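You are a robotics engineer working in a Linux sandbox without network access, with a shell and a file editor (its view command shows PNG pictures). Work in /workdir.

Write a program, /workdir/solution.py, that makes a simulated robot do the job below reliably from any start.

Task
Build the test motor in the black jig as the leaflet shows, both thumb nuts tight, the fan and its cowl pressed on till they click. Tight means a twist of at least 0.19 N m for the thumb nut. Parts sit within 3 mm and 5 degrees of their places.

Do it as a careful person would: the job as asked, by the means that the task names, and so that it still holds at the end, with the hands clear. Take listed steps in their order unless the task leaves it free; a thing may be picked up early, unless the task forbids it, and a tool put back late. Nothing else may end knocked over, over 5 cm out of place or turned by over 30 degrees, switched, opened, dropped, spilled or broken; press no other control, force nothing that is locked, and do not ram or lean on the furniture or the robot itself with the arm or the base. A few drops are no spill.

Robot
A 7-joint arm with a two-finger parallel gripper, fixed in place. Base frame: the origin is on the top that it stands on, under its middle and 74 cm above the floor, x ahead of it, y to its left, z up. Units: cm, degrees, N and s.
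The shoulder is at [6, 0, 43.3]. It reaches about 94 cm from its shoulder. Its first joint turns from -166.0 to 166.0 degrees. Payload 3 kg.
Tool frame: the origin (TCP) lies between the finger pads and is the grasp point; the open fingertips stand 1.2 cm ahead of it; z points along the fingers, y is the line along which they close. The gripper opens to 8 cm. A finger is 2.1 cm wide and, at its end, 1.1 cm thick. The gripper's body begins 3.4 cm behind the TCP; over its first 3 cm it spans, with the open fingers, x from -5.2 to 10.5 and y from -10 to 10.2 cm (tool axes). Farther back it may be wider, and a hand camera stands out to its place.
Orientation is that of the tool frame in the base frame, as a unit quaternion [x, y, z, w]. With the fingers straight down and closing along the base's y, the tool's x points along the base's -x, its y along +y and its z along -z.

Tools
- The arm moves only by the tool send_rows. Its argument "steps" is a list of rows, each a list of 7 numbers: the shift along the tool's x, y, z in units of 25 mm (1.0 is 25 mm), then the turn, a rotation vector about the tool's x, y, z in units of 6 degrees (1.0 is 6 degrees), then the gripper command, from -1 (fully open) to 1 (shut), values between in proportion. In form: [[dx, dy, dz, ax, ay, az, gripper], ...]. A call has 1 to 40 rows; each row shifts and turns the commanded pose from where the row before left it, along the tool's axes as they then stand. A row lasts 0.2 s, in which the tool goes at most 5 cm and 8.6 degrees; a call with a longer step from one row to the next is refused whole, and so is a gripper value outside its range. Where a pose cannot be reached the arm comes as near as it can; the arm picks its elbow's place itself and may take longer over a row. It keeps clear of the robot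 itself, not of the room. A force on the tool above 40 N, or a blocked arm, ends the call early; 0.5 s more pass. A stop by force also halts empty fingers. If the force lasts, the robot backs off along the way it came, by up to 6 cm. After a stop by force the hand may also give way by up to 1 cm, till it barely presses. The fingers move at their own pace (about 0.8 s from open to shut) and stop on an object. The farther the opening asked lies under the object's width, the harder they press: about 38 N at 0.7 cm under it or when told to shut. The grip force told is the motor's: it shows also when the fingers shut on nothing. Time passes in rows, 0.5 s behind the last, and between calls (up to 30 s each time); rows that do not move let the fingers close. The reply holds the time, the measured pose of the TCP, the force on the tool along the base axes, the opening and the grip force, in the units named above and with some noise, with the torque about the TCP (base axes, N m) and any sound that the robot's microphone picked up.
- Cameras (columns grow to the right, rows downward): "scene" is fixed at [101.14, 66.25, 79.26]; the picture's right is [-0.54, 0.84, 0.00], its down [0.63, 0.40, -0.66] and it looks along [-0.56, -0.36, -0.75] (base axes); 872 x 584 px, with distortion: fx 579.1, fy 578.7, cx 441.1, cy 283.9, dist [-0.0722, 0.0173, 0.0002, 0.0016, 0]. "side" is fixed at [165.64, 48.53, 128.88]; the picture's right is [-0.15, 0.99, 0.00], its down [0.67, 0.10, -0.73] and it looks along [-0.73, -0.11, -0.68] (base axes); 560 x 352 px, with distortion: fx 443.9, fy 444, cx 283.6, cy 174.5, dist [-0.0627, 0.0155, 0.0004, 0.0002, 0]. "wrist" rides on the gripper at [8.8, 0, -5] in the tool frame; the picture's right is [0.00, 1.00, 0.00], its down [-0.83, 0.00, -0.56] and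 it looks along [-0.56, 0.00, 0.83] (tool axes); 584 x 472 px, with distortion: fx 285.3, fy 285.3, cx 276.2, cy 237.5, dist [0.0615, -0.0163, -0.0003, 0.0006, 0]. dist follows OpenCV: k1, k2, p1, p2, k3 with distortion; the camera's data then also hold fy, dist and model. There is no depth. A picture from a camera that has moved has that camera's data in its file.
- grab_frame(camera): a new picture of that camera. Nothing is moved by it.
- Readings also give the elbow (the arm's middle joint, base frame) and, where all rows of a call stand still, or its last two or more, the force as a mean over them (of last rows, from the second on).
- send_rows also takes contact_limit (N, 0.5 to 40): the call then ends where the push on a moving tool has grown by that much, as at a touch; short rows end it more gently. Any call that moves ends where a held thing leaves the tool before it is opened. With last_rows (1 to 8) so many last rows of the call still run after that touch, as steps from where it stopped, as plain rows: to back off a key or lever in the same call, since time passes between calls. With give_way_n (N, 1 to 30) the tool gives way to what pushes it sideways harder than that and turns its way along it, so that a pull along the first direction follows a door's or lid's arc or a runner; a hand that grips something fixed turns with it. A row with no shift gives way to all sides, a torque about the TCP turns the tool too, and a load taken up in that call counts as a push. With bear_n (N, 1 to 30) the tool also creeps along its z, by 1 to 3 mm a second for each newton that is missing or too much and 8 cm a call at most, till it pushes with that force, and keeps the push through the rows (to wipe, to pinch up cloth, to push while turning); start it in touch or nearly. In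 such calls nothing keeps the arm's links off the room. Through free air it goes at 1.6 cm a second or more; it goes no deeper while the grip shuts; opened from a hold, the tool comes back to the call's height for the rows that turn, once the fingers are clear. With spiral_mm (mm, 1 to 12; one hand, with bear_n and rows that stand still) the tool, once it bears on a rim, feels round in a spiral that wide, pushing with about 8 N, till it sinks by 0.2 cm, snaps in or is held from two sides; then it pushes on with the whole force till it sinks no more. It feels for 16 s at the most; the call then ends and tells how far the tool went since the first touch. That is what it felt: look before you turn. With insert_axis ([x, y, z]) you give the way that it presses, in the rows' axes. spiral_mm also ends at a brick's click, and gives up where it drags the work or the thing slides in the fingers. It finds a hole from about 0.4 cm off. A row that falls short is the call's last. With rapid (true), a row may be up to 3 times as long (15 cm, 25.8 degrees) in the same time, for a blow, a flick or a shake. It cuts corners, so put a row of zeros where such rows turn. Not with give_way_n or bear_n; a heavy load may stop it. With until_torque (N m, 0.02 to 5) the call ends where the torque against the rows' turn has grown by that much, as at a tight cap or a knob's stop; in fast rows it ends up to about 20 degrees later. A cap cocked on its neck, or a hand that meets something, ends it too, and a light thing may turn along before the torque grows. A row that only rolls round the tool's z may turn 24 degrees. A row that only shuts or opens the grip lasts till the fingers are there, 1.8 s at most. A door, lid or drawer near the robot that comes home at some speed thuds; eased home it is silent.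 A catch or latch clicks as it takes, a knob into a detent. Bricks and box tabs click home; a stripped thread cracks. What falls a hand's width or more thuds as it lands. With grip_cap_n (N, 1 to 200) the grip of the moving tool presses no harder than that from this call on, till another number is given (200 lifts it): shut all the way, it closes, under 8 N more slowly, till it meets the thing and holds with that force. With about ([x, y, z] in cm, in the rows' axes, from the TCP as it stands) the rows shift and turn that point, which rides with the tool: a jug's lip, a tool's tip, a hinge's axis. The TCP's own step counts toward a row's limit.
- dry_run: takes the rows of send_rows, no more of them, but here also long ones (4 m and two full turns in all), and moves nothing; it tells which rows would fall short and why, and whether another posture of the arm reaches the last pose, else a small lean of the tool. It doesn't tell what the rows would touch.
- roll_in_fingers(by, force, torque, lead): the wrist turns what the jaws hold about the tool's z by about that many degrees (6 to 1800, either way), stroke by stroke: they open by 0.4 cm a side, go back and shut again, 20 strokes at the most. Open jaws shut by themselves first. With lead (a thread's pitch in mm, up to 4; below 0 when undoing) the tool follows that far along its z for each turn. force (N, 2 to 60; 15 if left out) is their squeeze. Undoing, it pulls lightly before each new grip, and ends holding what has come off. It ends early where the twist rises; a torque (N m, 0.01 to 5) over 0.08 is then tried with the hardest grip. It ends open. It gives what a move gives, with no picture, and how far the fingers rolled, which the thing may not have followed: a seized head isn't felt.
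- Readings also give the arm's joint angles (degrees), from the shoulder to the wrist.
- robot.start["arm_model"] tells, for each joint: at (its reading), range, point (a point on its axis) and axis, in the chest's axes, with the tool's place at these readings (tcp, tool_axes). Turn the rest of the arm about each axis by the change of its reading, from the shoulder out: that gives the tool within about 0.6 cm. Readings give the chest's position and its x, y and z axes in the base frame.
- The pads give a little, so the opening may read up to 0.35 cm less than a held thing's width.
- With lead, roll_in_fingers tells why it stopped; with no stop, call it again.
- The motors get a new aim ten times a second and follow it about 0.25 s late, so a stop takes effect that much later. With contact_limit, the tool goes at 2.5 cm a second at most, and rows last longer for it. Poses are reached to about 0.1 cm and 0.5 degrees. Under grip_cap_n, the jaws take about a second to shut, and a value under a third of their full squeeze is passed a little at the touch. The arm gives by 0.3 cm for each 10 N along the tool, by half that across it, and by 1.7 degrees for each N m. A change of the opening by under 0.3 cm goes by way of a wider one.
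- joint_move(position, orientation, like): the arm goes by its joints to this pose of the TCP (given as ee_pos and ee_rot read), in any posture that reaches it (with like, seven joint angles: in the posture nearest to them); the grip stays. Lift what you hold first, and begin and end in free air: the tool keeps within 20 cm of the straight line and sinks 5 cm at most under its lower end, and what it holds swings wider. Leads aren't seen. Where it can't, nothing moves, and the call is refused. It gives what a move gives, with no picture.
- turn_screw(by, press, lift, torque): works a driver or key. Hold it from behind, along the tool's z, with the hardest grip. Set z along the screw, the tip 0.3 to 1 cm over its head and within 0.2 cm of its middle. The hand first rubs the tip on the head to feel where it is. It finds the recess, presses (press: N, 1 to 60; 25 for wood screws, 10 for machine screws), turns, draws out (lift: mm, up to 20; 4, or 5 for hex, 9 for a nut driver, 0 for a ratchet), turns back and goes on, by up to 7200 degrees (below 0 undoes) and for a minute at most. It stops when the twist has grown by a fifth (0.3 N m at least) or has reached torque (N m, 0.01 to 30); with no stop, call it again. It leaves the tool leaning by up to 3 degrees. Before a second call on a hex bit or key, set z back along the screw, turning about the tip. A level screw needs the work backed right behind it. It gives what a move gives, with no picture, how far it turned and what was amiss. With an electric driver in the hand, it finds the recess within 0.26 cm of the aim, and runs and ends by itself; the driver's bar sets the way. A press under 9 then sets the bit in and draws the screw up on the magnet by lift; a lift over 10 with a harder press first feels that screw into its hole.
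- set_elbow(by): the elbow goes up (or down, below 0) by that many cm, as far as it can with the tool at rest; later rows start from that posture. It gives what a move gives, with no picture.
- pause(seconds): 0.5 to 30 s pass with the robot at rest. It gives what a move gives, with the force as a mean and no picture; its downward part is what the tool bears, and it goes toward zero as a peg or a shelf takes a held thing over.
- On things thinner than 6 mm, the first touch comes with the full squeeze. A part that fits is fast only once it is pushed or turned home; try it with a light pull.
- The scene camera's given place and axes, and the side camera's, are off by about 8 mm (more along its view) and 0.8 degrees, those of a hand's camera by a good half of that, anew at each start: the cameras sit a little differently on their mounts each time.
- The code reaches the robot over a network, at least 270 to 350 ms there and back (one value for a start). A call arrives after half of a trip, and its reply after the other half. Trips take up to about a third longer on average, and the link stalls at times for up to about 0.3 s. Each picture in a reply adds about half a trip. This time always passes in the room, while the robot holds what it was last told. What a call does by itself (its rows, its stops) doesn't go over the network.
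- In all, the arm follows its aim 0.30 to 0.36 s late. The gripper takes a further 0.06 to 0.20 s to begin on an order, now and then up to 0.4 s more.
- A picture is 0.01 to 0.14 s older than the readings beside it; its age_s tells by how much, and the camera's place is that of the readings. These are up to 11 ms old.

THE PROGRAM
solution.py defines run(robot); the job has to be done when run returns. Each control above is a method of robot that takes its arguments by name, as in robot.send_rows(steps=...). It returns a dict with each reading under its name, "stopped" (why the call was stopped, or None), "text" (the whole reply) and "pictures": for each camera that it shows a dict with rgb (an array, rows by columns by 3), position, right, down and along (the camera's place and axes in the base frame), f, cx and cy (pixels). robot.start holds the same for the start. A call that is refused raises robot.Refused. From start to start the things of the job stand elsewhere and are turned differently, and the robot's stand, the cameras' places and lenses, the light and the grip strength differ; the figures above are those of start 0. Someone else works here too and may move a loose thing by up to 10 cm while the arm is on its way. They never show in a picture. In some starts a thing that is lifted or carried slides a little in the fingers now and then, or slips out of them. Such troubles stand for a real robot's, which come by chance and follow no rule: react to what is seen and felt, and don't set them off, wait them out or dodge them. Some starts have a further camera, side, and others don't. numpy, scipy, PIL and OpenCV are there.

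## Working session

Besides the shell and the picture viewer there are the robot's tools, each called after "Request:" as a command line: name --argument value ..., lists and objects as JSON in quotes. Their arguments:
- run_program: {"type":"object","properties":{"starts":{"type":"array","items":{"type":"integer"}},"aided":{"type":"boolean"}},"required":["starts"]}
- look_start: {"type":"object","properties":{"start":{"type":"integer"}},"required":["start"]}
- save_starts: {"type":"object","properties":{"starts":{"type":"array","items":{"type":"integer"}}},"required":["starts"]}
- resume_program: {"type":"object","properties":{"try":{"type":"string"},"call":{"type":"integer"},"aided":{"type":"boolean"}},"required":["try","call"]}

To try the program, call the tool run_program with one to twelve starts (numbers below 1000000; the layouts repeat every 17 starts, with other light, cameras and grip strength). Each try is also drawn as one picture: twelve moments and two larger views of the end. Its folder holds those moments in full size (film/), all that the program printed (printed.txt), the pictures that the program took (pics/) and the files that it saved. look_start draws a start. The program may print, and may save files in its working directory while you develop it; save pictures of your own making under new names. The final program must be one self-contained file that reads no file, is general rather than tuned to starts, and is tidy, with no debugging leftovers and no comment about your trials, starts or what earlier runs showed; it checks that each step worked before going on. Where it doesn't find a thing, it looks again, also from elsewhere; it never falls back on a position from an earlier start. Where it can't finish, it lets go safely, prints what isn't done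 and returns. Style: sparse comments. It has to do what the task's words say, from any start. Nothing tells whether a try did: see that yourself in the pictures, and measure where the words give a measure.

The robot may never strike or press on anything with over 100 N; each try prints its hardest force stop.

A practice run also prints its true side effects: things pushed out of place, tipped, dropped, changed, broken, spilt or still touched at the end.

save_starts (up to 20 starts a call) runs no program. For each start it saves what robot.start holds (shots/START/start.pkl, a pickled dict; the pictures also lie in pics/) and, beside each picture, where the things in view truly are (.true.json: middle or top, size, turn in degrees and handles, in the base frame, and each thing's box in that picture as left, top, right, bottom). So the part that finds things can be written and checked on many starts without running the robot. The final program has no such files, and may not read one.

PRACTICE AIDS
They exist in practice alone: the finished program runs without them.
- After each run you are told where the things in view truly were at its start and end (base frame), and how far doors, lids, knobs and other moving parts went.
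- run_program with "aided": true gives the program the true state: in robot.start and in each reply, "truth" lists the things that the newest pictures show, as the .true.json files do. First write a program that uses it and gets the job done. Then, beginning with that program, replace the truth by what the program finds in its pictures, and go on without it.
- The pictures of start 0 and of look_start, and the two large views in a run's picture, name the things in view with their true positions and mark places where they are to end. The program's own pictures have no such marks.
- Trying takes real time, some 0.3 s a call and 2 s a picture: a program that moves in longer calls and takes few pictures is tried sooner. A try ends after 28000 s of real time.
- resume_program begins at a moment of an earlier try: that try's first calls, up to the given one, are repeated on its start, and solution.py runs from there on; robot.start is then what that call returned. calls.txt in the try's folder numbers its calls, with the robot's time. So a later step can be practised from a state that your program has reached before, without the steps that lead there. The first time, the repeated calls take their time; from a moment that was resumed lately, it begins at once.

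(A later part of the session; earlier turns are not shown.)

```bash
cd /workdir; ls; cat mk.sh; diff -r src_v8 src
```

```text
__pycache__
armstart.pkl
bench.py
benchpics.pkl
cal.pkl
cases.pkl
cases.py
cases27.pkl
cases27.py
casesb.pkl
dev.py
drop.py
e1.py
e2.py
e3.py
e4.py
e5.py
e6.py
e7.py
e8.py
ed_tmp.py
edit.py
fb0.pkl
fb1.pkl
fing.pkl
fit0.py
force.py
found.pkl
geo.py
ih.pkl
ih0.pkl
ih1.pkl
insp0.pkl
insp1.pkl
jigs.pkl
leaf.pkl
lg.sh
lib0.py
main0.py
main1.py
main2.py
main3.py
main4.py
mem.txt
mk.sh
mont.py
mount15.pkl
o1.txt
o2.txt
p1.py
p10.py
p11.py
p12.py
p13.py
p14.py
p15.py
p2.py
p3.py
p4.py
p5.py
p6.py
p7.py
p8.py
p9.py
pics
plans.py
runs
sheet.py
shots
show.py
solution.py
src
src_v1
src_v2
src_v3
src_v4
src_v5
src_v6
src_v7
src_v8
start0
stop.py
summ.sh
t1.py
t10.py
t11.py
t12.py
t13.py
t14.py
t15.py
t16.py
t17.py
t18.py
t19.py
t2.py
t20.py
t21.py
t22.py
t23.py
t24.py
t25.py
t26.py
t27.py
t28.py
t29.py
t3.py
t30.py
t31.py
t32.py
t33.py
t34.py
t35.py
t36.py
t37.py
t38.py
t4.py
t40.py
t41.py
t42.py
t43.py
t44.py
t45.py
t46.py
t47.py
t48.py
t49.py
t5.py
t50.py
t51.py
t52.py
t53.py
t54.py
t55.py
t56.py
t57.py
t58.py
t59.py
t6.py
t60.py
t61.py
t62.py
t63.py
t64.py
t65.py
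t66.py
t67.py
t68.py
t69.py
t7.py
t70.py
t71.py
t72.py
t73.py
t74.py
t75.py
t76.py
t77.py
t78.py
t79.py
t8.py
t80.py
t81.py
t82.py
t83.py
t84.py
t85.py
t9.py
v
worlds.pkl
#!/bin/bash
# ./mk.sh -> dev build (logging); ./mk.sh final -> clean build; ./mk.sh extra.py -> dev build + extra
cd /workdir; cat src/a_base.py src/b_see.py src/b_shapes.py src/b_fit.py src/b_find.py src/c_kin.py src/d_room.py src/e_plan.py src/f_sight.py src/g_job.py > solution.py
if [ "$1" != final ]; then cat src/x_dev.py "$@" >> solution.py; fi; python3 -m py_compile solution.py
diff -r src_v8/g_job.py src/g_job.py
97c97,99
<         if step.kind in FASTENED or off > SEATED:
---
>         if step.kind == "nut" and off < 1.6:  # it is on its stud, so lifting it would lift the motor
>             self.finish(step, self.regrip(part, seat), seat)
>         elif step.kind in FASTENED or off > SEATED:
216a219,233
>     def regrip(self, part, seat):
>         """Brings the open fingers round a nut on its stud."""
>         arm = self.arm
>         reach = plan_grasp(arm, Thing(part.kind, seat), GRIPS[part.kind], skip=(part,))
>         if not reach:
>             raise Failed(f"there is no room for the hand at the {part.kind}")
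>         arm.grip(reach.opening)
>         arm.travel(raised(reach.pose, 5))
>         if not arm.slide(reach.pose, 0.5, contact_limit=5):
>             arm.slide(raised(reach.pose, 5))
>             part.pose = None
>             raise Failed(f"the fingers did not get round the {part.kind}")
>         self.take(part, reach)
>         return reach
> 
274a292
>                 space = min(space, max((inside_bench(self.sight.bench, place[None, :3, 3])[0] - 6) / 5, 0.6))
301a320,322
>     def top(self):
>         return max([3.7] + [part.pose[2, 3] + part.shape.height for part in self.motor])
> 
304,305c325
<         top = max([3.7] + [other.pose[2, 3] + other.shape.height for other in self.motor])
<         lift = top + 1.2 - step.z
---
>         lift = self.top() + 1.2 - step.z
321a342,346
>         self.finish(step, reach, seat)
> 
>     def finish(self, step, reach, seat):
>         """Lets go of a part in its seat, tightening it first if it is a nut."""
>         part = self.part
325c350
<         reach.way = UP * (max(top, step.z + part.shape.height) + 3.2 - reach.pose[2, 3])
---
>         reach.way = UP * (max(self.top(), step.z + part.shape.height) + 3.2 - reach.pose[2, 3])
378,379c403,405
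<             arm.roll(by=1800, lead=1, torque=NUT_TORQUE, force=25)
<             due = count > 1 or "twist" in arm.stopped
---
>             with suppress(Slipped):  # the fingers may have missed a nut that is still there
>                 arm.roll(by=1800, lead=1, torque=NUT_TORQUE, force=25)
>             due = count > 1 or "twist" in arm.stopped or arm.width < 0.3
```

```bash
cd /workdir; wc -l src/*; cat src/g_job.py
```

```text
    80 src/a_base.py
   103 src/b_find.py
    98 src/b_fit.py
   193 src/b_see.py
   144 src/b_shapes.py
   127 src/c_kin.py
   222 src/d_room.py
   246 src/e_plan.py
   277 src/f_sight.py
   476 src/g_job.py
    96 src/x_dev.py
  2062 total


# ---------------------------------------------------------------- the job

# The leaflet's steps: the part, its seat in the jig (x and the height of its foot),
# how far above the seat its close fit begins, how far above it a light push may end, and the hand's lean.
Step = namedtuple("Step", "kind x z entry play lean", defaults=[0.27, 0])
STEPS = [
    Step("front shield", 0, 3.0, 0.7),
    Step("bearing", 0, 3.75, 0.55, 0.47, -52),
    Step("stator", 0, 4.0, 0.3),
    Step("rotor", 0, 1.6, 3.4),
    Step("bearing", 0, 9.25, 3.65),
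    Step("housing", 0, 4.0, 5.0),
    Step("rear shield", 0, 9.9, 3.0),
    Step("nut", STUD, 11.2, 1.2, 0.87),
    Step("nut", -STUD, 11.2, 1.2, 0.87),
    Step("fan", 0, 11.6, 1.3, 0.77),
    Step("cowl", 0, 11.2, 0.5, 0.37),
]
NUT_TORQUE, PROOF_TORQUE = 0.27, 0.24
FASTENED = "nut", "fan", "cowl"
SEATED = 0.42
RAKE_LEANS = -52, -42, 30, 15


class Job:
    def __init__(self, robot):
        self.parts = [Thing(step.kind, loose=True) for step in STEPS]
        self.arm = Arm(robot, [*self.parts, Thing("block")])
        self.sight = Sight(self.arm)
        self.motor = []
        self.base = None
        self.part = self.held = self.taken = self.width = None

    def build(self):
        self.sight.explore()
        self.base = self.sight.bench
        for step in STEPS[len(self.motor):]:
            if step.kind in ("front shield", "rear shield"):
                self.persist(self.prepare)
            self.persist(self.add, step)

    def persist(self, action, *arguments):
        for tries_left in range(6, -1, -1):
            try:
                self.tidy()
                return action(*arguments)
            except Failed as trouble:
                if not tries_left:
                    raise
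                print(f"Trying again: {trouble}.")

    def tidy(self):
        """After a mishap, puts down what is held, or finds what was lost."""
        arm, part = self.arm, self.part
        if part and arm.width < 0.3:
            trail, self.part, arm.load = arm.trail, None, NO_LOAD
            arm.grip(8)
            self.sight.find_again(part, trail, self.ledges(part))
        elif part:
            self.set_down()
        for part in self.parts:
            if part.pose is None:
                self.sight.find_again(part, [self.base[:3, 3]], self.ledges(part))

    def ledges(self, part):
        """Places over the bench where a part may have been caught."""
        seats = [raised(self.base @ upright(step.x, 0, step.z), height)[:3, 3] for step in STEPS if step.kind == part.kind
                 for height in np.arange(0, step.entry + 0.5, 0.3)]
        return np.vstack([seats, grid(raised(self.base, 3), 14, 6, 0.4), grid(raised(self.base, 4), 10, 5, 0.4)])

    def prepare(self):
        """Brings out the parts that the motor would bar and, before the rear shield goes on, all that may need it as a rake."""
        motor = Thing("motor")
        self.arm.things.append(motor)
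        try:
            for index, part in enumerate(self.parts):
                for _ in range(8 * part.loose):
                    motor.pose = self.base if index > 2 else None
                    grips = GRIPS[part.kind][:1] if self.motor and part.standing else any_grip(part)
                    reach = plan_grasp(self.arm, part, grips, good=0.4, skip=self.parts[:index])
                    motor.pose = None
                    if room(reach) > 0.4 or self.bring_out(part):
                        break
        finally:
            self.arm.things.remove(motor)

    def add(self, step):
        seat = self.base @ upright(step.x, 0, step.z)
        part = min((part for part in self.parts if part.loose and part.kind == step.kind),
                   key=lambda part: offset(part.shape, part.pose, seat))
        off, grip, skip = offset(part.shape, part.pose, seat, 5), GRIPS[step.kind][0]._replace(lean=step.lean), ()
        if step.lean and off < 1.2:  # it is caught on the rim of its pocket, between the studs
            part.pose = frame(part.pose[:3, 3], seat[:3, :3])
            grip, skip = grip._replace(headings=(90, 270), floor=max(part.pose[2, 3], 4.1), spare=0.7), self.motor[:1]
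        if step.kind == "nut" and off < 1.6:  # it is on its stud, so lifting it would lift the motor
            self.finish(step, self.regrip(part, seat), seat)
        elif step.kind in FASTENED or off > SEATED:
            self.fetch(step.kind, grip, skip)
            part = self.part
            self.mount(step, seat)
        if step.kind not in FASTENED:
            self.inspect(part, seat)
        part.loose = False
        self.motor.append(part)

    def fetch(self, kind, grip, skip=()):
        """Takes a part with a grip, first moving it to a clear place where that needs it."""
        for _ in range(8):
            parts = [part for part in self.parts if part.loose and part.kind == kind]
            parts = [part for part in parts if part.middle[2] > 3 and norm((part.middle - self.base[:3, 3])[:2]) < 8] or parts
            rooms = [room(plan_grasp(self.arm, part, [grip], skip=skip)) * part.standing for part in parts]
            part = parts[np.argmax(rooms)]
            if max(rooms) <= 0.5:
                part = max(parts, key=lambda part: room(plan_grasp(self.arm, part, any_grip(part))))
                self.bring_out(part, grip)
            elif self.pick(part, [grip], skip):
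                return
        part.pose = None
        raise Failed(f"the {kind} could not be taken")

    def bring_out(self, part, grip=None):
        """One move towards having a part stand in a clear place; tells whether it does now."""
        def graspable():
            return room(plan_grasp(self.arm, part, any_grip(part), good=0.25)) > 0.25

        if graspable():
            if self.pick(part):
                self.set_down(grip)
                return part.standing
            return False
        others = sorted((other for other in self.parts if other.loose and other is not part and other.pose is not None),
                        key=lambda other: norm(other.middle - part.middle))
        for plan, count in product((graspable, lambda: self.rake_grip(part)), range(5)):
            with without([other for other in others[:count] if plan is graspable or other.kind != "rear shield"]):
                found = plan()
            if found and count:
                self.bring_out(others[count - 1])
            elif found:
                self.rake(part, found)
            if found:
                return False
        part.mishaps.clear()
        self.sight.find_again(part, [part.middle])
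        raise Failed(f"the hand cannot get at the {part.kind}")

    def rake_grip(self, part):
        """The grip to hold the rear shield with, so that it can push a part into the open; or None."""
        rake = next(other for other in self.parts if other.kind == "rear shield")
        model = Thing(rake.kind, np.eye(4))
        for lean in RAKE_LEANS if rake.loose and rake is not part else ():
            grip = EAR_GRIP._replace(lean=lean)
            sweep = plan_sweep(self.arm, part, rake, inverse(hand_poses(model, grip)[0]))
            if sweep and sweep.merit > FREEING:
                return grip
        return None

    def rake(self, part, grip):
        """Pushes a part out from under the stand with the rear shield."""
        arm, sight = self.arm, self.sight
        if not sight.review(sight.look_at(part.middle, 30, heading(-part.middle), 25), part):
            return
        self.fetch("rear shield", grip)
        self.check_hold()
        sweep = plan_sweep(arm, part, self.part, self.held)
        if not sweep:
            raise Failed(f"the {part.kind} cannot be pushed out")
        start = part.middle
        outside, beside, *stroke = sweep.poses
        arm.travel(outside, sweep.joints)
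        if self.check_hold() > 0.5:
            raise Failed("the rear shield slid in the fingers")
        if not arm.slide(beside, 0.6, contact_limit=7):
            arm.slide(outside)
            raise Failed("the rear shield met something on its way in")
        for pose in stroke:
            arm.slide(pose, 0.6, contact_limit=7)
        part.pose = shifted(part.pose, sweep.end - start * (1, 1, 0))
        self.set_down()
        sight.find_again(part, [sweep.end])

    def pick(self, part, grips=None, skip=()):
        """Grips and lifts a part; tells whether that worked."""
        arm, sight = self.arm, self.sight
        if not sight.review(sight.look_at(part.middle, 28), part):
            return False
        reach = plan_grasp(arm, part, grips or any_grip(part), skip=skip)
        if not reach:
            return False
        part.mishaps.append(reach.pose)
        arm.grip(reach.opening)
        arm.travel(reach.above, reach.joints[-1])
        middle = part.middle
        if not sight.review(sight.snap(), part):
            part.mishaps.pop()
            return False
        pose = part.pose @ inverse(reach.held)
        if norm(rotvec(pose[:3, :3].T @ reach.pose[:3, :3])) > 12:
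            pose = shifted(reach.pose, part.middle - middle)
        arm.travel(shifted(pose, reach.way), reach.joints[-1])
        arrived, short = arm.slide(pose, 0.5, contact_limit=5), (inverse(arm.pose) @ pose)[:3, 3]
        if arrived or norm(short) < (0.7 if "out of reach" in arm.stopped else 0.25):
            reach.held, pose = shifted(reach.held, short * (1, 0, 1)), arm.pose
            arm.grip(0)
        if arm.opening or arm.width < 0.5 or abs(arm.width + 0.12 - reach.grip.width) > 0.3 + abs(reach.grip.skew) / 16:
            arm.grip(reach.opening)
            arm.slide(shifted(pose, reach.way))
            sight.find_again(part, [part.middle])
            return False
        part.mishaps.pop()
        self.take(part, reach)
        if not arm.slide(raised(pose, 0.5), 0.25, contact_limit=8):
            self.let_go(reach)
            raise Failed(f"the {part.kind} is stuck")
        arm.slide(shifted(arm.pose, reach.way), 1.0)
        return True

    def regrip(self, part, seat):
        """Brings the open fingers round a nut on its stud."""
        arm = self.arm
        reach = plan_grasp(arm, Thing(part.kind, seat), GRIPS[part.kind], skip=(part,))
        if not reach:
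            raise Failed(f"there is no room for the hand at the {part.kind}")
        arm.grip(reach.opening)
        arm.travel(raised(reach.pose, 5))
        if not arm.slide(reach.pose, 0.5, contact_limit=5):
            arm.slide(raised(reach.pose, 5))
            part.pose = None
            raise Failed(f"the fingers did not get round the {part.kind}")
        self.take(part, reach)
        return reach

    def take(self, part, reach):
        self.part, self.taken, self.width = part, in_fingers(part.kind, reach.held), reach.grip.width
        part.pose, part.shape = None, SHAPES[part.kind]
        self.hold(self.taken)

    def hold(self, held):
        self.held = held
        self.arm.load = carry(held, self.part.shape.lines[::3, :3])

    def check_hold(self):
        """Measures how the part lies in the fingers; gives how far it has shifted since the last time."""
        before = self.held
        held, support = self.sight.in_hand(self.part, before)
        if support < 0.2:
            return np.inf
        self.hold(held)
        return offset(self.part.shape, held, before)

    def holds_well(self):
        """Whether the part lies in the fingers nearly as it was taken; a nut has to lie along the wrist's axis."""
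        x, _, z = (self.held @ inverse(self.taken))[:3, 3]
        tilt = tilt_of(inverse(self.taken) @ self.held)
        return abs(z) < 0.7 and (abs(x) < 0.25 and tilt < 4 if self.part.kind == "nut" else abs(x) < 0.6 and tilt < 10)

    def plan_release(self, pose, skip=(), spare=1.0, yaws=None):
        """The roomiest way to hold the part at a pose, with the turns that its shape allows."""
        part = Thing(self.part.kind, pose)
        poses = [pose @ upright(0, 0, 0, yaw) @ inverse(self.held) for yaw in yaws or range(0, 360, part.shape.period or 10)]
        return best_reach(self.arm, part, poses, min(self.width + spare, 8), skip)

    def let_go(self, reach):
        arm, part = self.arm, self.part
        part.pose, arm.load, self.part = arm.pose @ self.held, NO_LOAD, None
        arm.grip(reach.opening)
        arm.slide(shifted(arm.pose, reach.way), 1.0)

    def clear_places(self):
        bench, things = self.sight.bench, self.arm.obstacles()
        places = grid(bench @ upright(0, 4), 76, 28, 2.0)
        space = np.minimum(gaps(things, places + UP, 13.0), gaps(things, places + 6.5 * UP, 13.0))
        space = np.minimum(space, gaps([Thing("motor", bench)], places + 6.5 * UP, 15.0) - 2)
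        merit = (space - 0.05 * norm(places - self.arm.pose[:3, 3]) - 0.6 * np.maximum(abs(norm(places) - 54) - 14, 0)
                 - np.maximum(11.5 - inside_bench(bench, places), 0))
        return peaks(spread(places, [heading(bench[:3, 0])]), (merit + 30) * (space > 2.2), 50, 3.9)

    def plan_set_down(self, grip):
        """A place for the held part, as nearly upright as the hand can turn it, where it can be taken again."""
        part, places = self.part, self.clear_places()
        if next(rests(part.kind, self.held), None) is None:
            self.hold(self.taken)
        for rest in rests(part.kind, self.held):
            tilt, best, best_gap = tilt_of(rest), None, 0.3
            later = Thing(part.kind, rest if tilt > TIPPING[part.kind] else np.eye(4))
            later.mishaps = part.mishaps
            grips, settled = [grip] if later.standing else righting_grips(later)[:3], later.pose
            for index, (place, yaw) in enumerate(product(places, range(0, 360 if tilt else part.shape.period or 1, 45))):
                place = place @ upright(0, 0, 0, yaw)
                space = gaps(self.arm.obstacles(), carry(place @ rest, part.shape.lines[:, :3])).min() - 0.6
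                space = min(space, max((inside_bench(self.sight.bench, place[None, :3, 3])[0] - 6) / 5, 0.6))
                reach = space > best_gap and self.plan_release(place @ rest, (), 1.5, [0] if tilt else None)
                if room(reach) > best_gap:
                    later.pose = place @ settled
                    gap = min(space, reach.gap, max(room(plan_grasp(self.arm, later, grips)), 0.35))
                    if gap > best_gap:
                        best, best_gap = reach, gap
                if best_gap > max(1.2 - 0.03 * index, 0.75):
                    break
            if best:
                return best
        raise Failed(f"there is no clear place for the {part.kind}")

    def set_down(self, grip=None):
        arm, part = self.arm, self.part
        self.check_hold()
        reach = self.plan_set_down(grip or GRIPS[part.kind][0])
        planned = reach.pose @ self.held
        arm.travel(raised(reach.pose, 2))
        self.check_hold()
        goal = planned @ inverse(self.held)
        arm.jump(raised(goal, 2))
        arm.lower(goal[2, 3] - 0.8, 0.15, 3)
        self.let_go(reach)
        part.pose = planned
        if tilt_of(planned) > 1:
            self.sight.find_again(part, [part.middle])

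    def top(self):
        return max([3.7] + [part.pose[2, 3] + part.shape.height for part in self.motor])

    def mount(self, step, seat):
        arm, part = self.arm, self.part
        lift = self.top() + 1.2 - step.z
        skip, spare, yaws = (self.motor[:1], 0.7, (90, 270)) if step.lean else ((), 1.2, None)
        reach = self.plan_release(seat, skip, spare, yaws)
        if not reach:
            raise Failed(f"there is no room for the hand with the {part.kind}")
        seat = reach.pose @ self.held
        for attempt in range(4):
            arm.travel(raised(reach.pose, lift))
            reach = self.check_hold() < np.inf and self.holds_well() and self.plan_release(seat, skip, spare, [0])
            if not reach:
                raise Failed(f"the {part.kind} slid in the fingers")
            arm.jump(raised(reach.pose, lift))
            if self.insert(step, reach.pose, attempt > 0):
                break
            self.back_out(reach.pose[2, 3] + lift)
        else:
            raise Failed(f"the {part.kind} did not go in")
        self.finish(step, reach, seat)

    def finish(self, step, reach, seat):
        """Lets go of a part in its seat, tightening it first if it is a nut."""
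        part = self.part
        if step.kind == "nut" and not self.tighten(reach, seat):
            self.unscrew()
            raise Failed("the nut did not get tight on its seat")
        reach.way = UP * (max(self.top(), step.z + part.shape.height) + 3.2 - reach.pose[2, 3])
        self.let_go(reach)
        part.pose = seat

    def insert(self, step, goal, feel):
        """Lowers the held part into its seat, if need be feeling round for it; tells whether it got there."""
        arm, depth = self.arm, goal[2, 3]

        def sinks(force):
            return arm.lower(depth - 0.5, 0.25, force) - 0.5 < step.play

        arm.clicked = False
        if arm.slide(raised(goal, step.entry + 0.5), 0.5, contact_limit=5):
            arm.jump(raised(goal, step.entry + 0.5))
        if step.kind == "rear shield" and not self.onto_studs(goal):
            return False
        if not (sinks(4) or sinks(7)):
            if not feel:
                return False
            arm.rows([[0] * 6] * 3, bear_n=8, spiral_mm=4, insert_axis=(-UP @ arm.pose[:3, :3]).tolist())
            arm.pose = frame(arm.measured[:3, 3], arm.pose[:3, :3])
            if not sinks(4) or step.entry < 3.2 and not arm.clicked and self.check_hold() > 0.35:
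                return False
        if step.kind in ("fan", "cowl"):
            arm.lower(depth - 1.0, 0.15, 10 if arm.clicked else 22)
            return arm.clicked
        return True

    def onto_studs(self, goal):
        """Starts the rear shield on both studs, but not so far that it jams if one ear misses and tilts it."""
        arm = self.arm
        for shift in (0 * UP, *ring(0.12, 0, 6)):
            arm.jump(raised(shifted(goal, shift), 2.75))
            if arm.slide(raised(arm.pose, -1.0), 0.15, contact_limit=5):
                return self.check_hold() < 0.2
            arm.slide(raised(arm.pose, 0.6), 0.3)
        return False

    def back_out(self, height):
        """Lifts the held part off the motor; if it has tilted, it is levelled first, lest it jam and pull the motor along."""
        arm = self.arm
        self.check_hold()
        pose = arm.pose @ self.held
        if tilt_of(pose) > 4:
            axis = np.cross(pose[:3, 2], UP)
            levelled = frame(pose[:3, 3], turn(np.degrees(axis)) @ pose[:3, :3])
            arm.slide(raised(levelled, self.part.shape.radius * norm(axis)) @ inverse(self.held), 0.15)
        arm.slide(raised(arm.pose, max(height - arm.pose[2, 3], 0)), 0.5)

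    def tighten(self, reach, seat):
        """Runs a nut down and proves its twist with a slow turn; tells whether it is tight and on its seat."""
        arm = self.arm
        for count in range(12):
            with suppress(Slipped):  # the fingers may have missed a nut that is still there
                arm.roll(by=1800, lead=1, torque=NUT_TORQUE, force=25)
            due = count > 1 or "twist" in arm.stopped or arm.width < 0.3
            self.unwind(reach)
            if due:
                arm.grip(0)
                arm.rows([[0, 0, 0, 0, 0, 0.15]] * 40, until_torque=PROOF_TORQUE)
                arm.pose = arm.measured
                if "torque" in arm.stopped:
                    self.hold(inverse(arm.pose) @ seat)
                    self.check_hold()
                    return (arm.pose @ self.held)[2, 3] < seat[2, 3] + SEATED
        return False

    def unwind(self, reach):
        """Turns the open fingers back round the nut, so that the wrist has room for the next turn."""
        arm = self.arm
        arm.grip(reach.opening + 0.4)
        arm.slide(arm.pose @ upright(0, 0, 0, np.clip(reach.joints[0][6] - arm.joints[6], -170, 170)), contact_limit=5)
        arm.pose = arm.measured
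        arm.slide(reach.pose, 0.3, contact_limit=5)

    def unscrew(self):
        arm = self.arm
        for _ in range(8):
            arm.roll(by=-1800, lead=-1, force=40)
            if arm.width < self.width + 0.3:
                break
        arm.grip(0)
        self.hold(self.taken)
        arm.slide(raised(arm.pose, 2.5), 0.5, contact_limit=6)

    def inspect(self, part, seat):
        arm, sight = self.arm, self.sight
        arm.grip(8)
        arm.jump(arm.pose)
        views = [sight.snap(), *sight.look_round(part.middle, 21)]
        for turned in (-60, 60) if part.kind == "front shield" else ():
            views += filter(None, [sight.look_at(part.middle, 19, heading(seat[:3, 0]) + turned, -25)])
        part.pose = sight.in_seat(part, views)
        if part.pose is None or offset(part.shape, part.pose, seat, 5) > SEATED:
            raise Failed(f"the {part.kind} does not sit in its place")
        part.pose = seat @ upright(0, 0, 0, 180 * (part.pose[:3, 0] @ seat[:3, 0] < 0))
        if part.kind == "front shield":
            part.pose, _, _ = fit(part.shape, seat, views, (0.3, 0.3, 0, 0, 0, 3), sight.screens(part), (16, 4, 3, 2))
            self.base = raised(part.pose, -seat[2, 3])

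    def withdraw(self, home):
        """Puts down what is still held and takes the hand away."""
        arm = self.arm
        for _ in range(3):
            with suppress(Failed):
                if self.part and arm.width > 0.3:
                    self.set_down()
        with suppress(Failed):
            if self.part and arm.width > 0.3:
                arm.lower(0, 0.5, 3)
        if self.part:
            arm.load = NO_LOAD
            arm.grip(min(self.width + 1.5, 8))
        with suppress(Failed):
            if arm.bench is not None:
                arm.rise()
                arm.travel(home)


def run(robot):
    job = Job(robot)
    home = job.arm.pose
    try:
        job.build()
    except Exception as trouble:
        print(f"Not done: {', '.join(step.kind for step in STEPS[len(job.motor):])} ({trouble}).")
    job.withdraw(home)
```

```bash
cd /workdir; cat src/d_room.py src/x_dev.py; cat src/a_base.py
```

```text
# ---------------------------------------------------------------- moving

def inside_bench(bench, points):
    """How far points lie from the bench's front edge, or from where the mat ends."""
    along, across = np.moveaxis(carry(inverse(bench), points)[..., :2], -1, 0)
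    return np.minimum(across + 17.5, 60 - abs(along))


def least_gap(things, centres, radii, far=9.0):
    """For sets of balls, the least gap to the things or to the bench, which counts 2 cm lower."""
    floor = (centres[..., 2] - radii).min(-1)
    return np.minimum((gaps(things, centres, far) - radii).min(-1), np.where(floor > 0.08, floor + 2, floor - 0.1))


NO_LOAD = np.zeros((0, 3))
MOST_FOLDED = 167


class Slipped(Failed):
    """The part has left the fingers."""


class Refused(Failed):
    """The arm would not make a move."""


class Arm:
    def __init__(self, robot, things):
        self.robot, self.things = robot, things
        self.kinematics = Kinematics(robot.start)
        self.opening = 8.0
        self.load = NO_LOAD
        self.bench = None
        self.trail = []
        self.clicked = False
        self.note(robot.start)
        self.pose = self.measured

    def call(self, control, **arguments):
        try:
            self.note(control(**arguments))
        except self.robot.Refused as refusal:
            raise Refused(f"a move was refused: {refusal}") from refusal

    def note(self, reply):
        self.stopped = reply.get("stopped") or "out of reach" * ("out of reach" in reply.get("text", ""))
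        self.clicked |= any(sound in str(reply.get("heard")) for sound in ("snap", "click"))
        self.measured = frame(reply["ee_pos"], Rotation.from_quat(reply["ee_rot"]).as_matrix())
        self.joints = vec(*reply["joint angles"])
        self.width = reply["grip_width"]

    def obstacles(self, skip=()):
        return [thing for thing in self.things if thing.pose is not None and thing not in skip]

    def hand_clearance(self, tools, opening=None, skip=(), load=None):
        """For poses of the tool, the least gap between the room and the hand with its load."""
        fingers = finger_points(self.width if opening is None else opening)
        hand = np.vstack([HAND, balls(fingers), balls(self.load if load is None else load)])
        return least_gap(self.obstacles(skip), carry(tools, hand[:, :3]), hand[:, 3])

    def clearance(self, joints, opening=None, skip=(), load=None):
        """The same for rows of joint angles, with the arm's links."""
        tools, points, axes = self.kinematics.forward(np.atleast_2d(joints))
        links = least_gap(self.obstacles(skip), *link_balls(points, axes), 14.0)
        return np.minimum(links, self.hand_clearance(tools, opening, skip, load))

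    def posture(self, pose, near=None):
        return self.kinematics.solve(pose, near)

    def postures(self, poses):
        """Joint angles that follow a list of poses without a change of posture, or None."""
        path = []
        for pose in poses:
            joints = self.posture(pose, path[-1] if path else None)
            if joints is None or path and abs(joints - path[-1]).max() > 40:
                return None
            path.append(joints)

    def waypoints(self, pose, joints):
        """A pose, and others above it, leaning or farther from the arm's column, and over the jig, with their postures."""
        outwards = level(heading(pose[:3, 3] - self.kinematics.shoulder))
        vias = [shifted(pose, UP * up + outwards * out) for up in (0.5, 3, 6, 10, 15, 22, 30) for out in (0, 7, 15)]
        vias += [frame(pose[:3, 3] + UP * up, turn(np.cross(UP, outwards) * 25) @ pose[:3, :3]) for up in (6, 12, 18)]
        vias += [hand_at(self.bench[:3, 3] + UP * height, heading(self.bench[:3, 3])) for height in (28, 40)]
        stops = [(via, self.posture(via, joints)) for via in vias[1:]]
        return [(pose, joints)] + [(via, q) for via, q in stops if q is not None and q[3] < MOST_FOLDED + 5]

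    def route(self, goal, joints, barred):
        """The shortest and lowest way to a pose that keeps clear of the room, and a load over the bench."""
        inside = min(5, *inside_bench(self.bench, vec(self.pose[:3, 3], goal[:3, 3]))) - 1 if len(self.load) else -np.inf
        ends = vec(self.joints, joints)
        end_gaps = self.clearance(ends) - 0.15
        if end_gaps[1] < -0.3:
            raise Failed("there is no room for the arm at its goal")

        @lru_cache(None)
        def leg(first, second):
            """By how much a leg's gap exceeds the 2 cm wanted of it, or the less that its tight ends allow."""
            sweep = np.linspace(first, second, int(abs(vec(*second) - first).max() / 2) + 2)
            gap, away = self.clearance(sweep), norm(sweep[:, None] - ends)
            if (gap < (end_gaps + 0.03 * away).min(1).clip(max=0.3)).any() or second in barred and first == tuple(self.joints):
                return -np.inf
            strays = inside_bench(self.bench, self.kinematics.forward(sweep)[0][:, :3, 3]).min() < inside
            return min((gap - (end_gaps + 0.08 * away).min(1).clip(max=2)).min(), -1.5 if strays else 0)

        def cost(route):
            postures = np.array([self.joints] + [q for _, q in route])
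            folded = (postures[1:-1, 3] > MOST_FOLDED).sum()
            highest = max(pose[2, 3] for pose, _ in route)
            return norm(np.diff(postures, axis=0)).sum() / 10 + len(route) + highest / 3 + 30 * folded

        def routes():
            yield [(goal, joints)]
            firsts, lasts = self.waypoints(self.pose, self.joints), self.waypoints(goal, joints)
            yield from sorted(([first] * (first is not firsts[0]) + [last] * (last is not lasts[0]) + [lasts[0]]
                               for first, last in product(firsts, lasts)), key=cost)

        best, best_gap = None, -9
        for route in routes():
            stops = [tuple(self.joints)] + [tuple(q) for _, q in route]
            legs = list(zip(stops, stops[1:]))
            if all(leg(*ends) >= best_gap for ends in legs[::2] + legs[1::2]):
                best, best_gap = route, min(leg(*ends) for ends in legs) + 0.1
                if best_gap > 0:
                    break
        if best is None:
            raise Failed("there is no clear way for the arm")
        return best

    def stages(self, pose, joints):
        """Splits a move so that no piece of it swings a load far."""
        sweep, up = np.linspace(self.joints, joints, 40)[:-2], self.pose[2, :3]
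        for tool, q in zip(self.kinematics.forward(sweep)[0], sweep):
            if len(self.load) and tool[2, :3] @ up < np.cos(np.radians(13)):
                up = tool[2, :3]
                yield tool, q
        yield pose, joints

    def travel(self, goal, joints=None):
        """Goes through free air to a pose."""
        joints = self.posture(goal) if joints is None else joints
        if joints is None:
            raise Failed("a pose is out of reach")
        lowest, barred = carry(self.pose, self.load)[:, 2].min(initial=1), []
        if lowest < 0.6:
            self.slide(raised(self.pose, 0.8 - lowest), 0.5, contact_limit=5)
        while True:
            try:
                for pose, q in self.route(goal, joints, barred):
                    for stage in self.stages(pose, q):
                        self.jump(*stage)
                return
            except Refused:
                barred.append(tuple(q))
                if len(barred) > 5:
                    raise

    def rise(self):
        """Lifts the hand over all parts."""
        lowest = carry(self.pose, np.vstack([HAND[:, :3], finger_points(8), self.load]))[:, 2].min()
        if lowest < 13:
            stops = self.waypoints(raised(self.pose, 13 - lowest), self.joints)[1:]
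            self.travel(*min(stops, key=lambda stop: norm(stop[1] - self.joints)
                             + 99 * (self.clearance(stop[1])[0] < 2 or stop[1][3] > MOST_FOLDED)))

    def jump(self, pose, joints=None):
        """One move by the joints, which ends more exactly than rows do; a short one may go by rows instead."""
        joints = self.joints if joints is None else joints
        try:
            self.call(self.robot.joint_move, position=pose[:3, 3].tolist(), like=joints.tolist(),
                      orientation=Rotation.from_matrix(pose[:3, :3]).as_quat().tolist())
            self.pose = self.measured if self.stopped else pose
            self.check_load()
        except Refused:
            if abs(joints - self.joints).max() > 25 or norm(pose[:3, 3] - self.pose[:3, 3]) > 9:
                raise
            self.slide(pose, 1.0, contact_limit=8)
        if self.stopped:
            raise Failed(f"a move was stopped: {self.stopped}")

    def check_load(self):
        self.trail = self.trail[-1:] + [self.measured[:3, 3]]
        if len(self.load) and self.width < 0.3:
            self.pose = self.measured
            raise Slipped("the part slipped out of the fingers")

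    def rows(self, rows, **options):
        grip = float(np.clip(1 - self.opening / 4, -1, 1))
        self.call(self.robot.send_rows, steps=[[*map(float, row), grip] for row in rows], **options)
        self.check_load()

    def slide(self, goal, pace=2.0, **options):
        """Goes straight to a pose, pace cm a row; tells whether it got there without a stop."""
        start = self.pose
        shift, spin = goal[:3, 3] - start[:3, 3], rotvec(start[:3, :3].T @ goal[:3, :3])
        count = int(np.clip(np.ceil(max(norm(shift) / pace, norm(spin) / 6)), 1, 40))
        self.rows([[*(shift @ start[:3, :3] @ turn(spin * i / count) / count / 2.5), *(spin / count / 6)]
                   for i in range(count)], **options)
        if "out of reach" in self.stopped:
            goal = self.measured
        elif self.stopped:
            done = (self.measured[:3, 3] - start[:3, 3]) @ shift / max(shift @ shift, 1e-6)
            goal = frame(start[:3, 3] + shift * done, start[:3, :3] @ turn(spin * np.clip(done, 0, 1)))
        self.pose = goal
        return not self.stopped

    def lower(self, height, pace, limit):
        """Goes straight down to a height, or till it pushes with the limit; gives how far above that it ended."""
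        self.slide(raised(self.pose, height - self.pose[2, 3]), pace, contact_limit=limit)
        return self.measured[2, 3] - height

    def grip(self, opening):
        self.opening = opening
        self.rows([[0] * 6])

    def roll(self, **options):
        self.call(self.robot.roll_in_fingers, **options)
        self.pose, self.opening = self.measured, self.width
        self.check_load()


import pickle,builtins,os,re,time,traceback,functools
np.set_printoptions(precision=2,suppress=True,linewidth=200)
_log=open('log.txt','w') if os.path.basename(os.getcwd())!='workdir' else None
_D=dict(n=0,truth=[],job=None,depth=0,t=time.time())
def log(*a):builtins.print(' '*_D['depth']+' '.join(str(x) for x in a),file=_log,flush=True)
_NAME={'front shield':'front end shield','bearing':'ball bearing','stator':'wound stator','rotor':'motor rotor','housing':'housing ring','rear shield':'rear end shield','nut':'thumb nut','fan':'cooling fan','cowl':'fan cowl'}
def _true(kind,c):
    T=[t for t in _D['truth'] if t['name']==_NAME.get(kind)]
    if not T:return '-'
    t=min(T,key=lambda t:norm(vec(*t['centre'])-c));return f"true-est {vec(*t['centre'])-c} foot {t.get('foot_top_z')} tilt {t.get('tilt')} yaw {t['yaw']}"
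def _p(P):return 'None' if P is None else f'{P[:3,3]} yaw {heading(P[:3,0]):.1f} tilt {tilt_of(P):.1f}'
def _d(A,B):
    D=inverse(A)@B;return f'{D[:3,3]} {rotvec(D[:3,:3]).round(1)}'
class _Robot:
    def __init__(self,r):self.r=r;self.start=r.start;self.Refused=r.Refused;self.calls=0
    def __getattr__(self,name):
        def call(**k):
            try:d=getattr(self.r,name)(**k)
            except self.Refused as e:log('!! refused',name,e,_D['job'].arm.joints.round(),vec(*k.get('like',[])).round(),k.get('position'));raise
            self.calls+=1
            if name=='grab_frame':_D['truth']=d.get('truth') or [];_D['pic']=d['pictures'][k['camera']];return d
            extra=[l[:260] for l in d['text'].split('\n') if not re.match('clock|ee_|contact_f|mean f|torque|grip|joint|elbow|chest|stopped|pict|$',l)]
            pass
            opts={a:b for a,b in k.items() if a not in('steps','position','orientation','like','insert_axis')}
            if extra or d['stopped'] or name=='roll_in_fingers' or 'bear_n' in k or 'until_torque' in k:log(f"#{self.calls} {d['clock']:.0f}s",name,*opts.values(),vec(*d['ee_pos']),'F',vec(*d['contact_force']),*(['T',d['torque'][2],'J',vec(*d['joint angles'])[[2,4,5,6]].round()] if 'torque' in str(k) else []),'w',d['grip_width'],re.sub('the force on the tool changed by.*|; the commanded.*','',d['stopped'] or '')[:110],*extra)
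            return d
        return call
def _wrap(cls,name,before=None,after=None):
    f=getattr(cls,name)
    @functools.wraps(f)
    def g(self,*a,**k):
        if before:log(f"[{name}] #{_D['robot'].calls}",before(self,*a,**k));_D['depth']+=1
        try:r=f(self,*a,**k)
        except Failed as e:
            if before:log('!!',name,type(e).__name__,e)
            raise
        finally:_D['depth']-=bool(before)
        if after:
            m=after(self,r,*a,**k)
            if m:log(name,m)
        return r
    setattr(cls,name,g)
def _snapped(self,v,camera='wrist'):
    _D['n']+=1;v.n=_D['n'];job=_D['job']
    pickle.dump(dict(pic=_D['pic'],pose=self.arm.pose,joints=self.arm.joints,mount=self.mount,w=self.arm.width,truth=_D['truth'],camera=camera,held=job.part and (job.part.kind,job.held),things=[(t.kind,t.pose,t.loose) for t in self.things]),open(f'v{v.n:03d}.pkl','wb'))
_wrap(Sight,'snap',after=_snapped)
_wrap(Sight,'calibrate',after=lambda s,r,v:f'{_p(s.bench)} mount {s.mount[:3,3]} views {len(v)}')
_wrap(Sight,'explore',lambda s:'',lambda s,r:f'leaflet {_p(inverse(s.bench)@s.leaflet.pose)} '+' '.join(f'{t.kind}{t.pose[:2,3].round(1)}' for t in s.things if t.loose and t.pose is not None))
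def _rec(s,r,p,v):
    if r[0]<.15 or norm(r[1][:3,3]-p.pose[:3,3])>.25 or p is _D.get('target'):return f'v{v.n} {p.kind} merit {r[0]:.2f} moved {r[1][:2,3]-p.pose[:2,3]} '+_true(p.kind,carry(r[1],UP[None]*p.shape.height/2)[0])
_wrap(Sight,'recognise',after=_rec)
_wrap(Sight,'find_again',lambda s,p,*a,**k:p.kind,lambda s,r,p,*a,**k:_p(p.pose)+' '+_true(p.kind,p.middle))
_wrap(Sight,'in_hand',after=lambda s,r,p,h,*a:f"v{_D['n']} sup {r[1]:.2f} change(tool) {(r[0]-h)[:3,3]} {rotvec(r[0][:3,:3]@h[:3,:3].T).round(1)} w {s.arm.width} est yaw {heading((s.arm.pose@r[0])[:3,0]):.0f} tilt {tilt_of(s.arm.pose@r[0]):.0f} "+_true(p.kind,carry(s.arm.pose@r[0],UP[None]*p.shape.height/2)[0]))
def _pick(s,p,g=None,k=()):_D['target']=p;return f'{p.kind} {_p(p.pose)} any {not g}'
_wrap(Job,'take',after=lambda s,r,p,re:f'{re.grip[:3]} {re.grip[5:]} gap {re.gap:.2f}')
_wrap(Job,'plan_set_down',after=lambda s,r,*a:f'{_p(r.pose@s.held)} lean {180-tilt_of(r.pose):.0f} gap {r.gap:.2f}')
_wrap(Job,'pick',_pick,lambda s,r,*a:f'{r} w {s.arm.width} lean {180-tilt_of(s.arm.pose):.0f}')
for _n in('set_down','mount','fetch','tighten','unscrew','rake','bring_out','prepare','inspect'):
    if hasattr(Job,_n):_wrap(Job,_n,lambda s,*a,**k:' '.join(str(getattr(x,'kind',x if type(x) in(str,int) else ''))for x in a)+f" {time.time()-_D['t']:.0f}s real")
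_fit=fit
def fit(shape,pose,views,slack,*a,**k):
    r=_fit(shape,pose,views,slack,*a,**k)
    if traceback.extract_stack(limit=2)[0].name in('inspect','in_seat'):
        kind=[n for n in SHAPES if SHAPES[n] is shape][0];log(f'v{views[0].n} fit sup {r[1]:.2f}',(r[0]-pose)[:3,3],f'tilt {tilt_of(r[0]):.1f}',_true(kind,carry(r[0],UP[None]*shape.height/2)[0]))
    return r
_wrap(Job,'insert',after=lambda s,r,st,g,*a:f'{r} height {s.arm.measured[2,3]-g[2,3]:.2f} off {s.arm.measured[:2,3]-g[:2,3]}')
def print(*a):log('PRINT',*a)
_search=search
def search(shape,*a,**k):
    r=_search(shape,*a,**k)
    if 'hunt' in[f.name for f in traceback.extract_stack(limit=7)] and r[0]>.03:log(f'search v{_D["n"]} merit {r[0]:.2f}',_p(r[1]))
    return r
_wrap(Sight,'examine',after=lambda s,r,t,*a:f'{t.kind} v{_D["n"]} merit {r.merit:.2f} {_p(r.pose)}')
_add=Job.persist
def _persist(self,action,*a):
    pickle.dump(dict(things=[(t.kind,t.pose,t.loose,t.shape.rest) for t in self.arm.things],motor=[self.parts.index(p) for p in self.motor],mount=self.sight.mount,bench=self.sight.bench,base=self.base,pose=self.arm.pose,opening=self.arm.opening,model={k:v for k,v in self.arm.robot.start.items() if k in('arm_model','chest position')}),open(f'state{_D["robot"].calls}.pkl','wb'))
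    if a and a[0].kind==_D.get('stop'):raise Failed('stopped for development')
    return _add(self,action,*a)
Job.persist=_persist
_build=Job.build
def _b(self):
    try:_build(self)
    except Failed:raise
    except Exception:log(traceback.format_exc());raise
Job.build=_b
_init=Job.__init__
def _new(self,robot):_D['job']=self;_init(self,robot)
Job.__init__=_new
_run=run
def run(robot):
    _D['robot']=_Robot(robot)
    try:_run(_D['robot'])
    except Exception:log(traceback.format_exc());raise
    log('END',_D['robot'].calls,'calls',f"{time.time()-_D['t']:.0f}s real")
"""Builds the test motor in its jig, in the order of the leaflet. Units: cm, degrees, N."""
from collections import namedtuple
from contextlib import contextmanager, suppress
from copy import copy
from functools import cached_property, lru_cache
from itertools import compress, product

import cv2
import numpy as np
from scipy.optimize import least_squares
from scipy.spatial.transform import Rotation

UP = np.array([0.0, 0.0, 1.0])


class Failed(Exception):
    """A step that did not work."""


def vec(*values):
    return np.array(values, float)


def norm(v):
    return np.sqrt(np.einsum("...i,...i", v, v))


def wrap(angle, period=360):
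    return (angle + period / 2) % period - period / 2


def heading(v):
    return np.degrees(np.arctan2(v[1], v[0]))


def level(yaw):
    return vec(np.cos(np.radians(yaw)), np.sin(np.radians(yaw)), 0)


def turn(rotvec):
    return Rotation.from_rotvec(rotvec, degrees=True).as_matrix()


def rotvec(matrix):
    return Rotation.from_matrix(matrix).as_rotvec(degrees=True)


def frame(position=(0, 0, 0), rotation=np.eye(3)):
    pose = np.eye(4)
    pose[:3, :3], pose[:3, 3] = rotation, position
    return pose


def upright(x, y, z=0.0, yaw=0.0):
    return frame((x, y, z), turn(UP * yaw))


def hand_at(position, yaw, lean=0.0):
    """Fingers down, the camera looking towards yaw; lean swings the fingertips that way."""
    return frame(position, turn(UP * yaw) @ turn((0, 180 - lean, 0)))


def shifted(pose, shift):
    return frame(pose[:3, 3] + shift, pose[:3, :3])


def raised(pose, height):
    return shifted(pose, UP * height)


def inverse(pose):
    return frame(-pose[:3, :3].T @ pose[:3, 3], pose[:3, :3].T)


def carry(pose, points):
    return points @ np.swapaxes(pose[..., :3, :3], -1, -2) + pose[..., None, :3, 3]


def tilt_of(pose):
    return np.degrees(np.arccos(np.clip(pose[2, 2], -1, 1)))
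```

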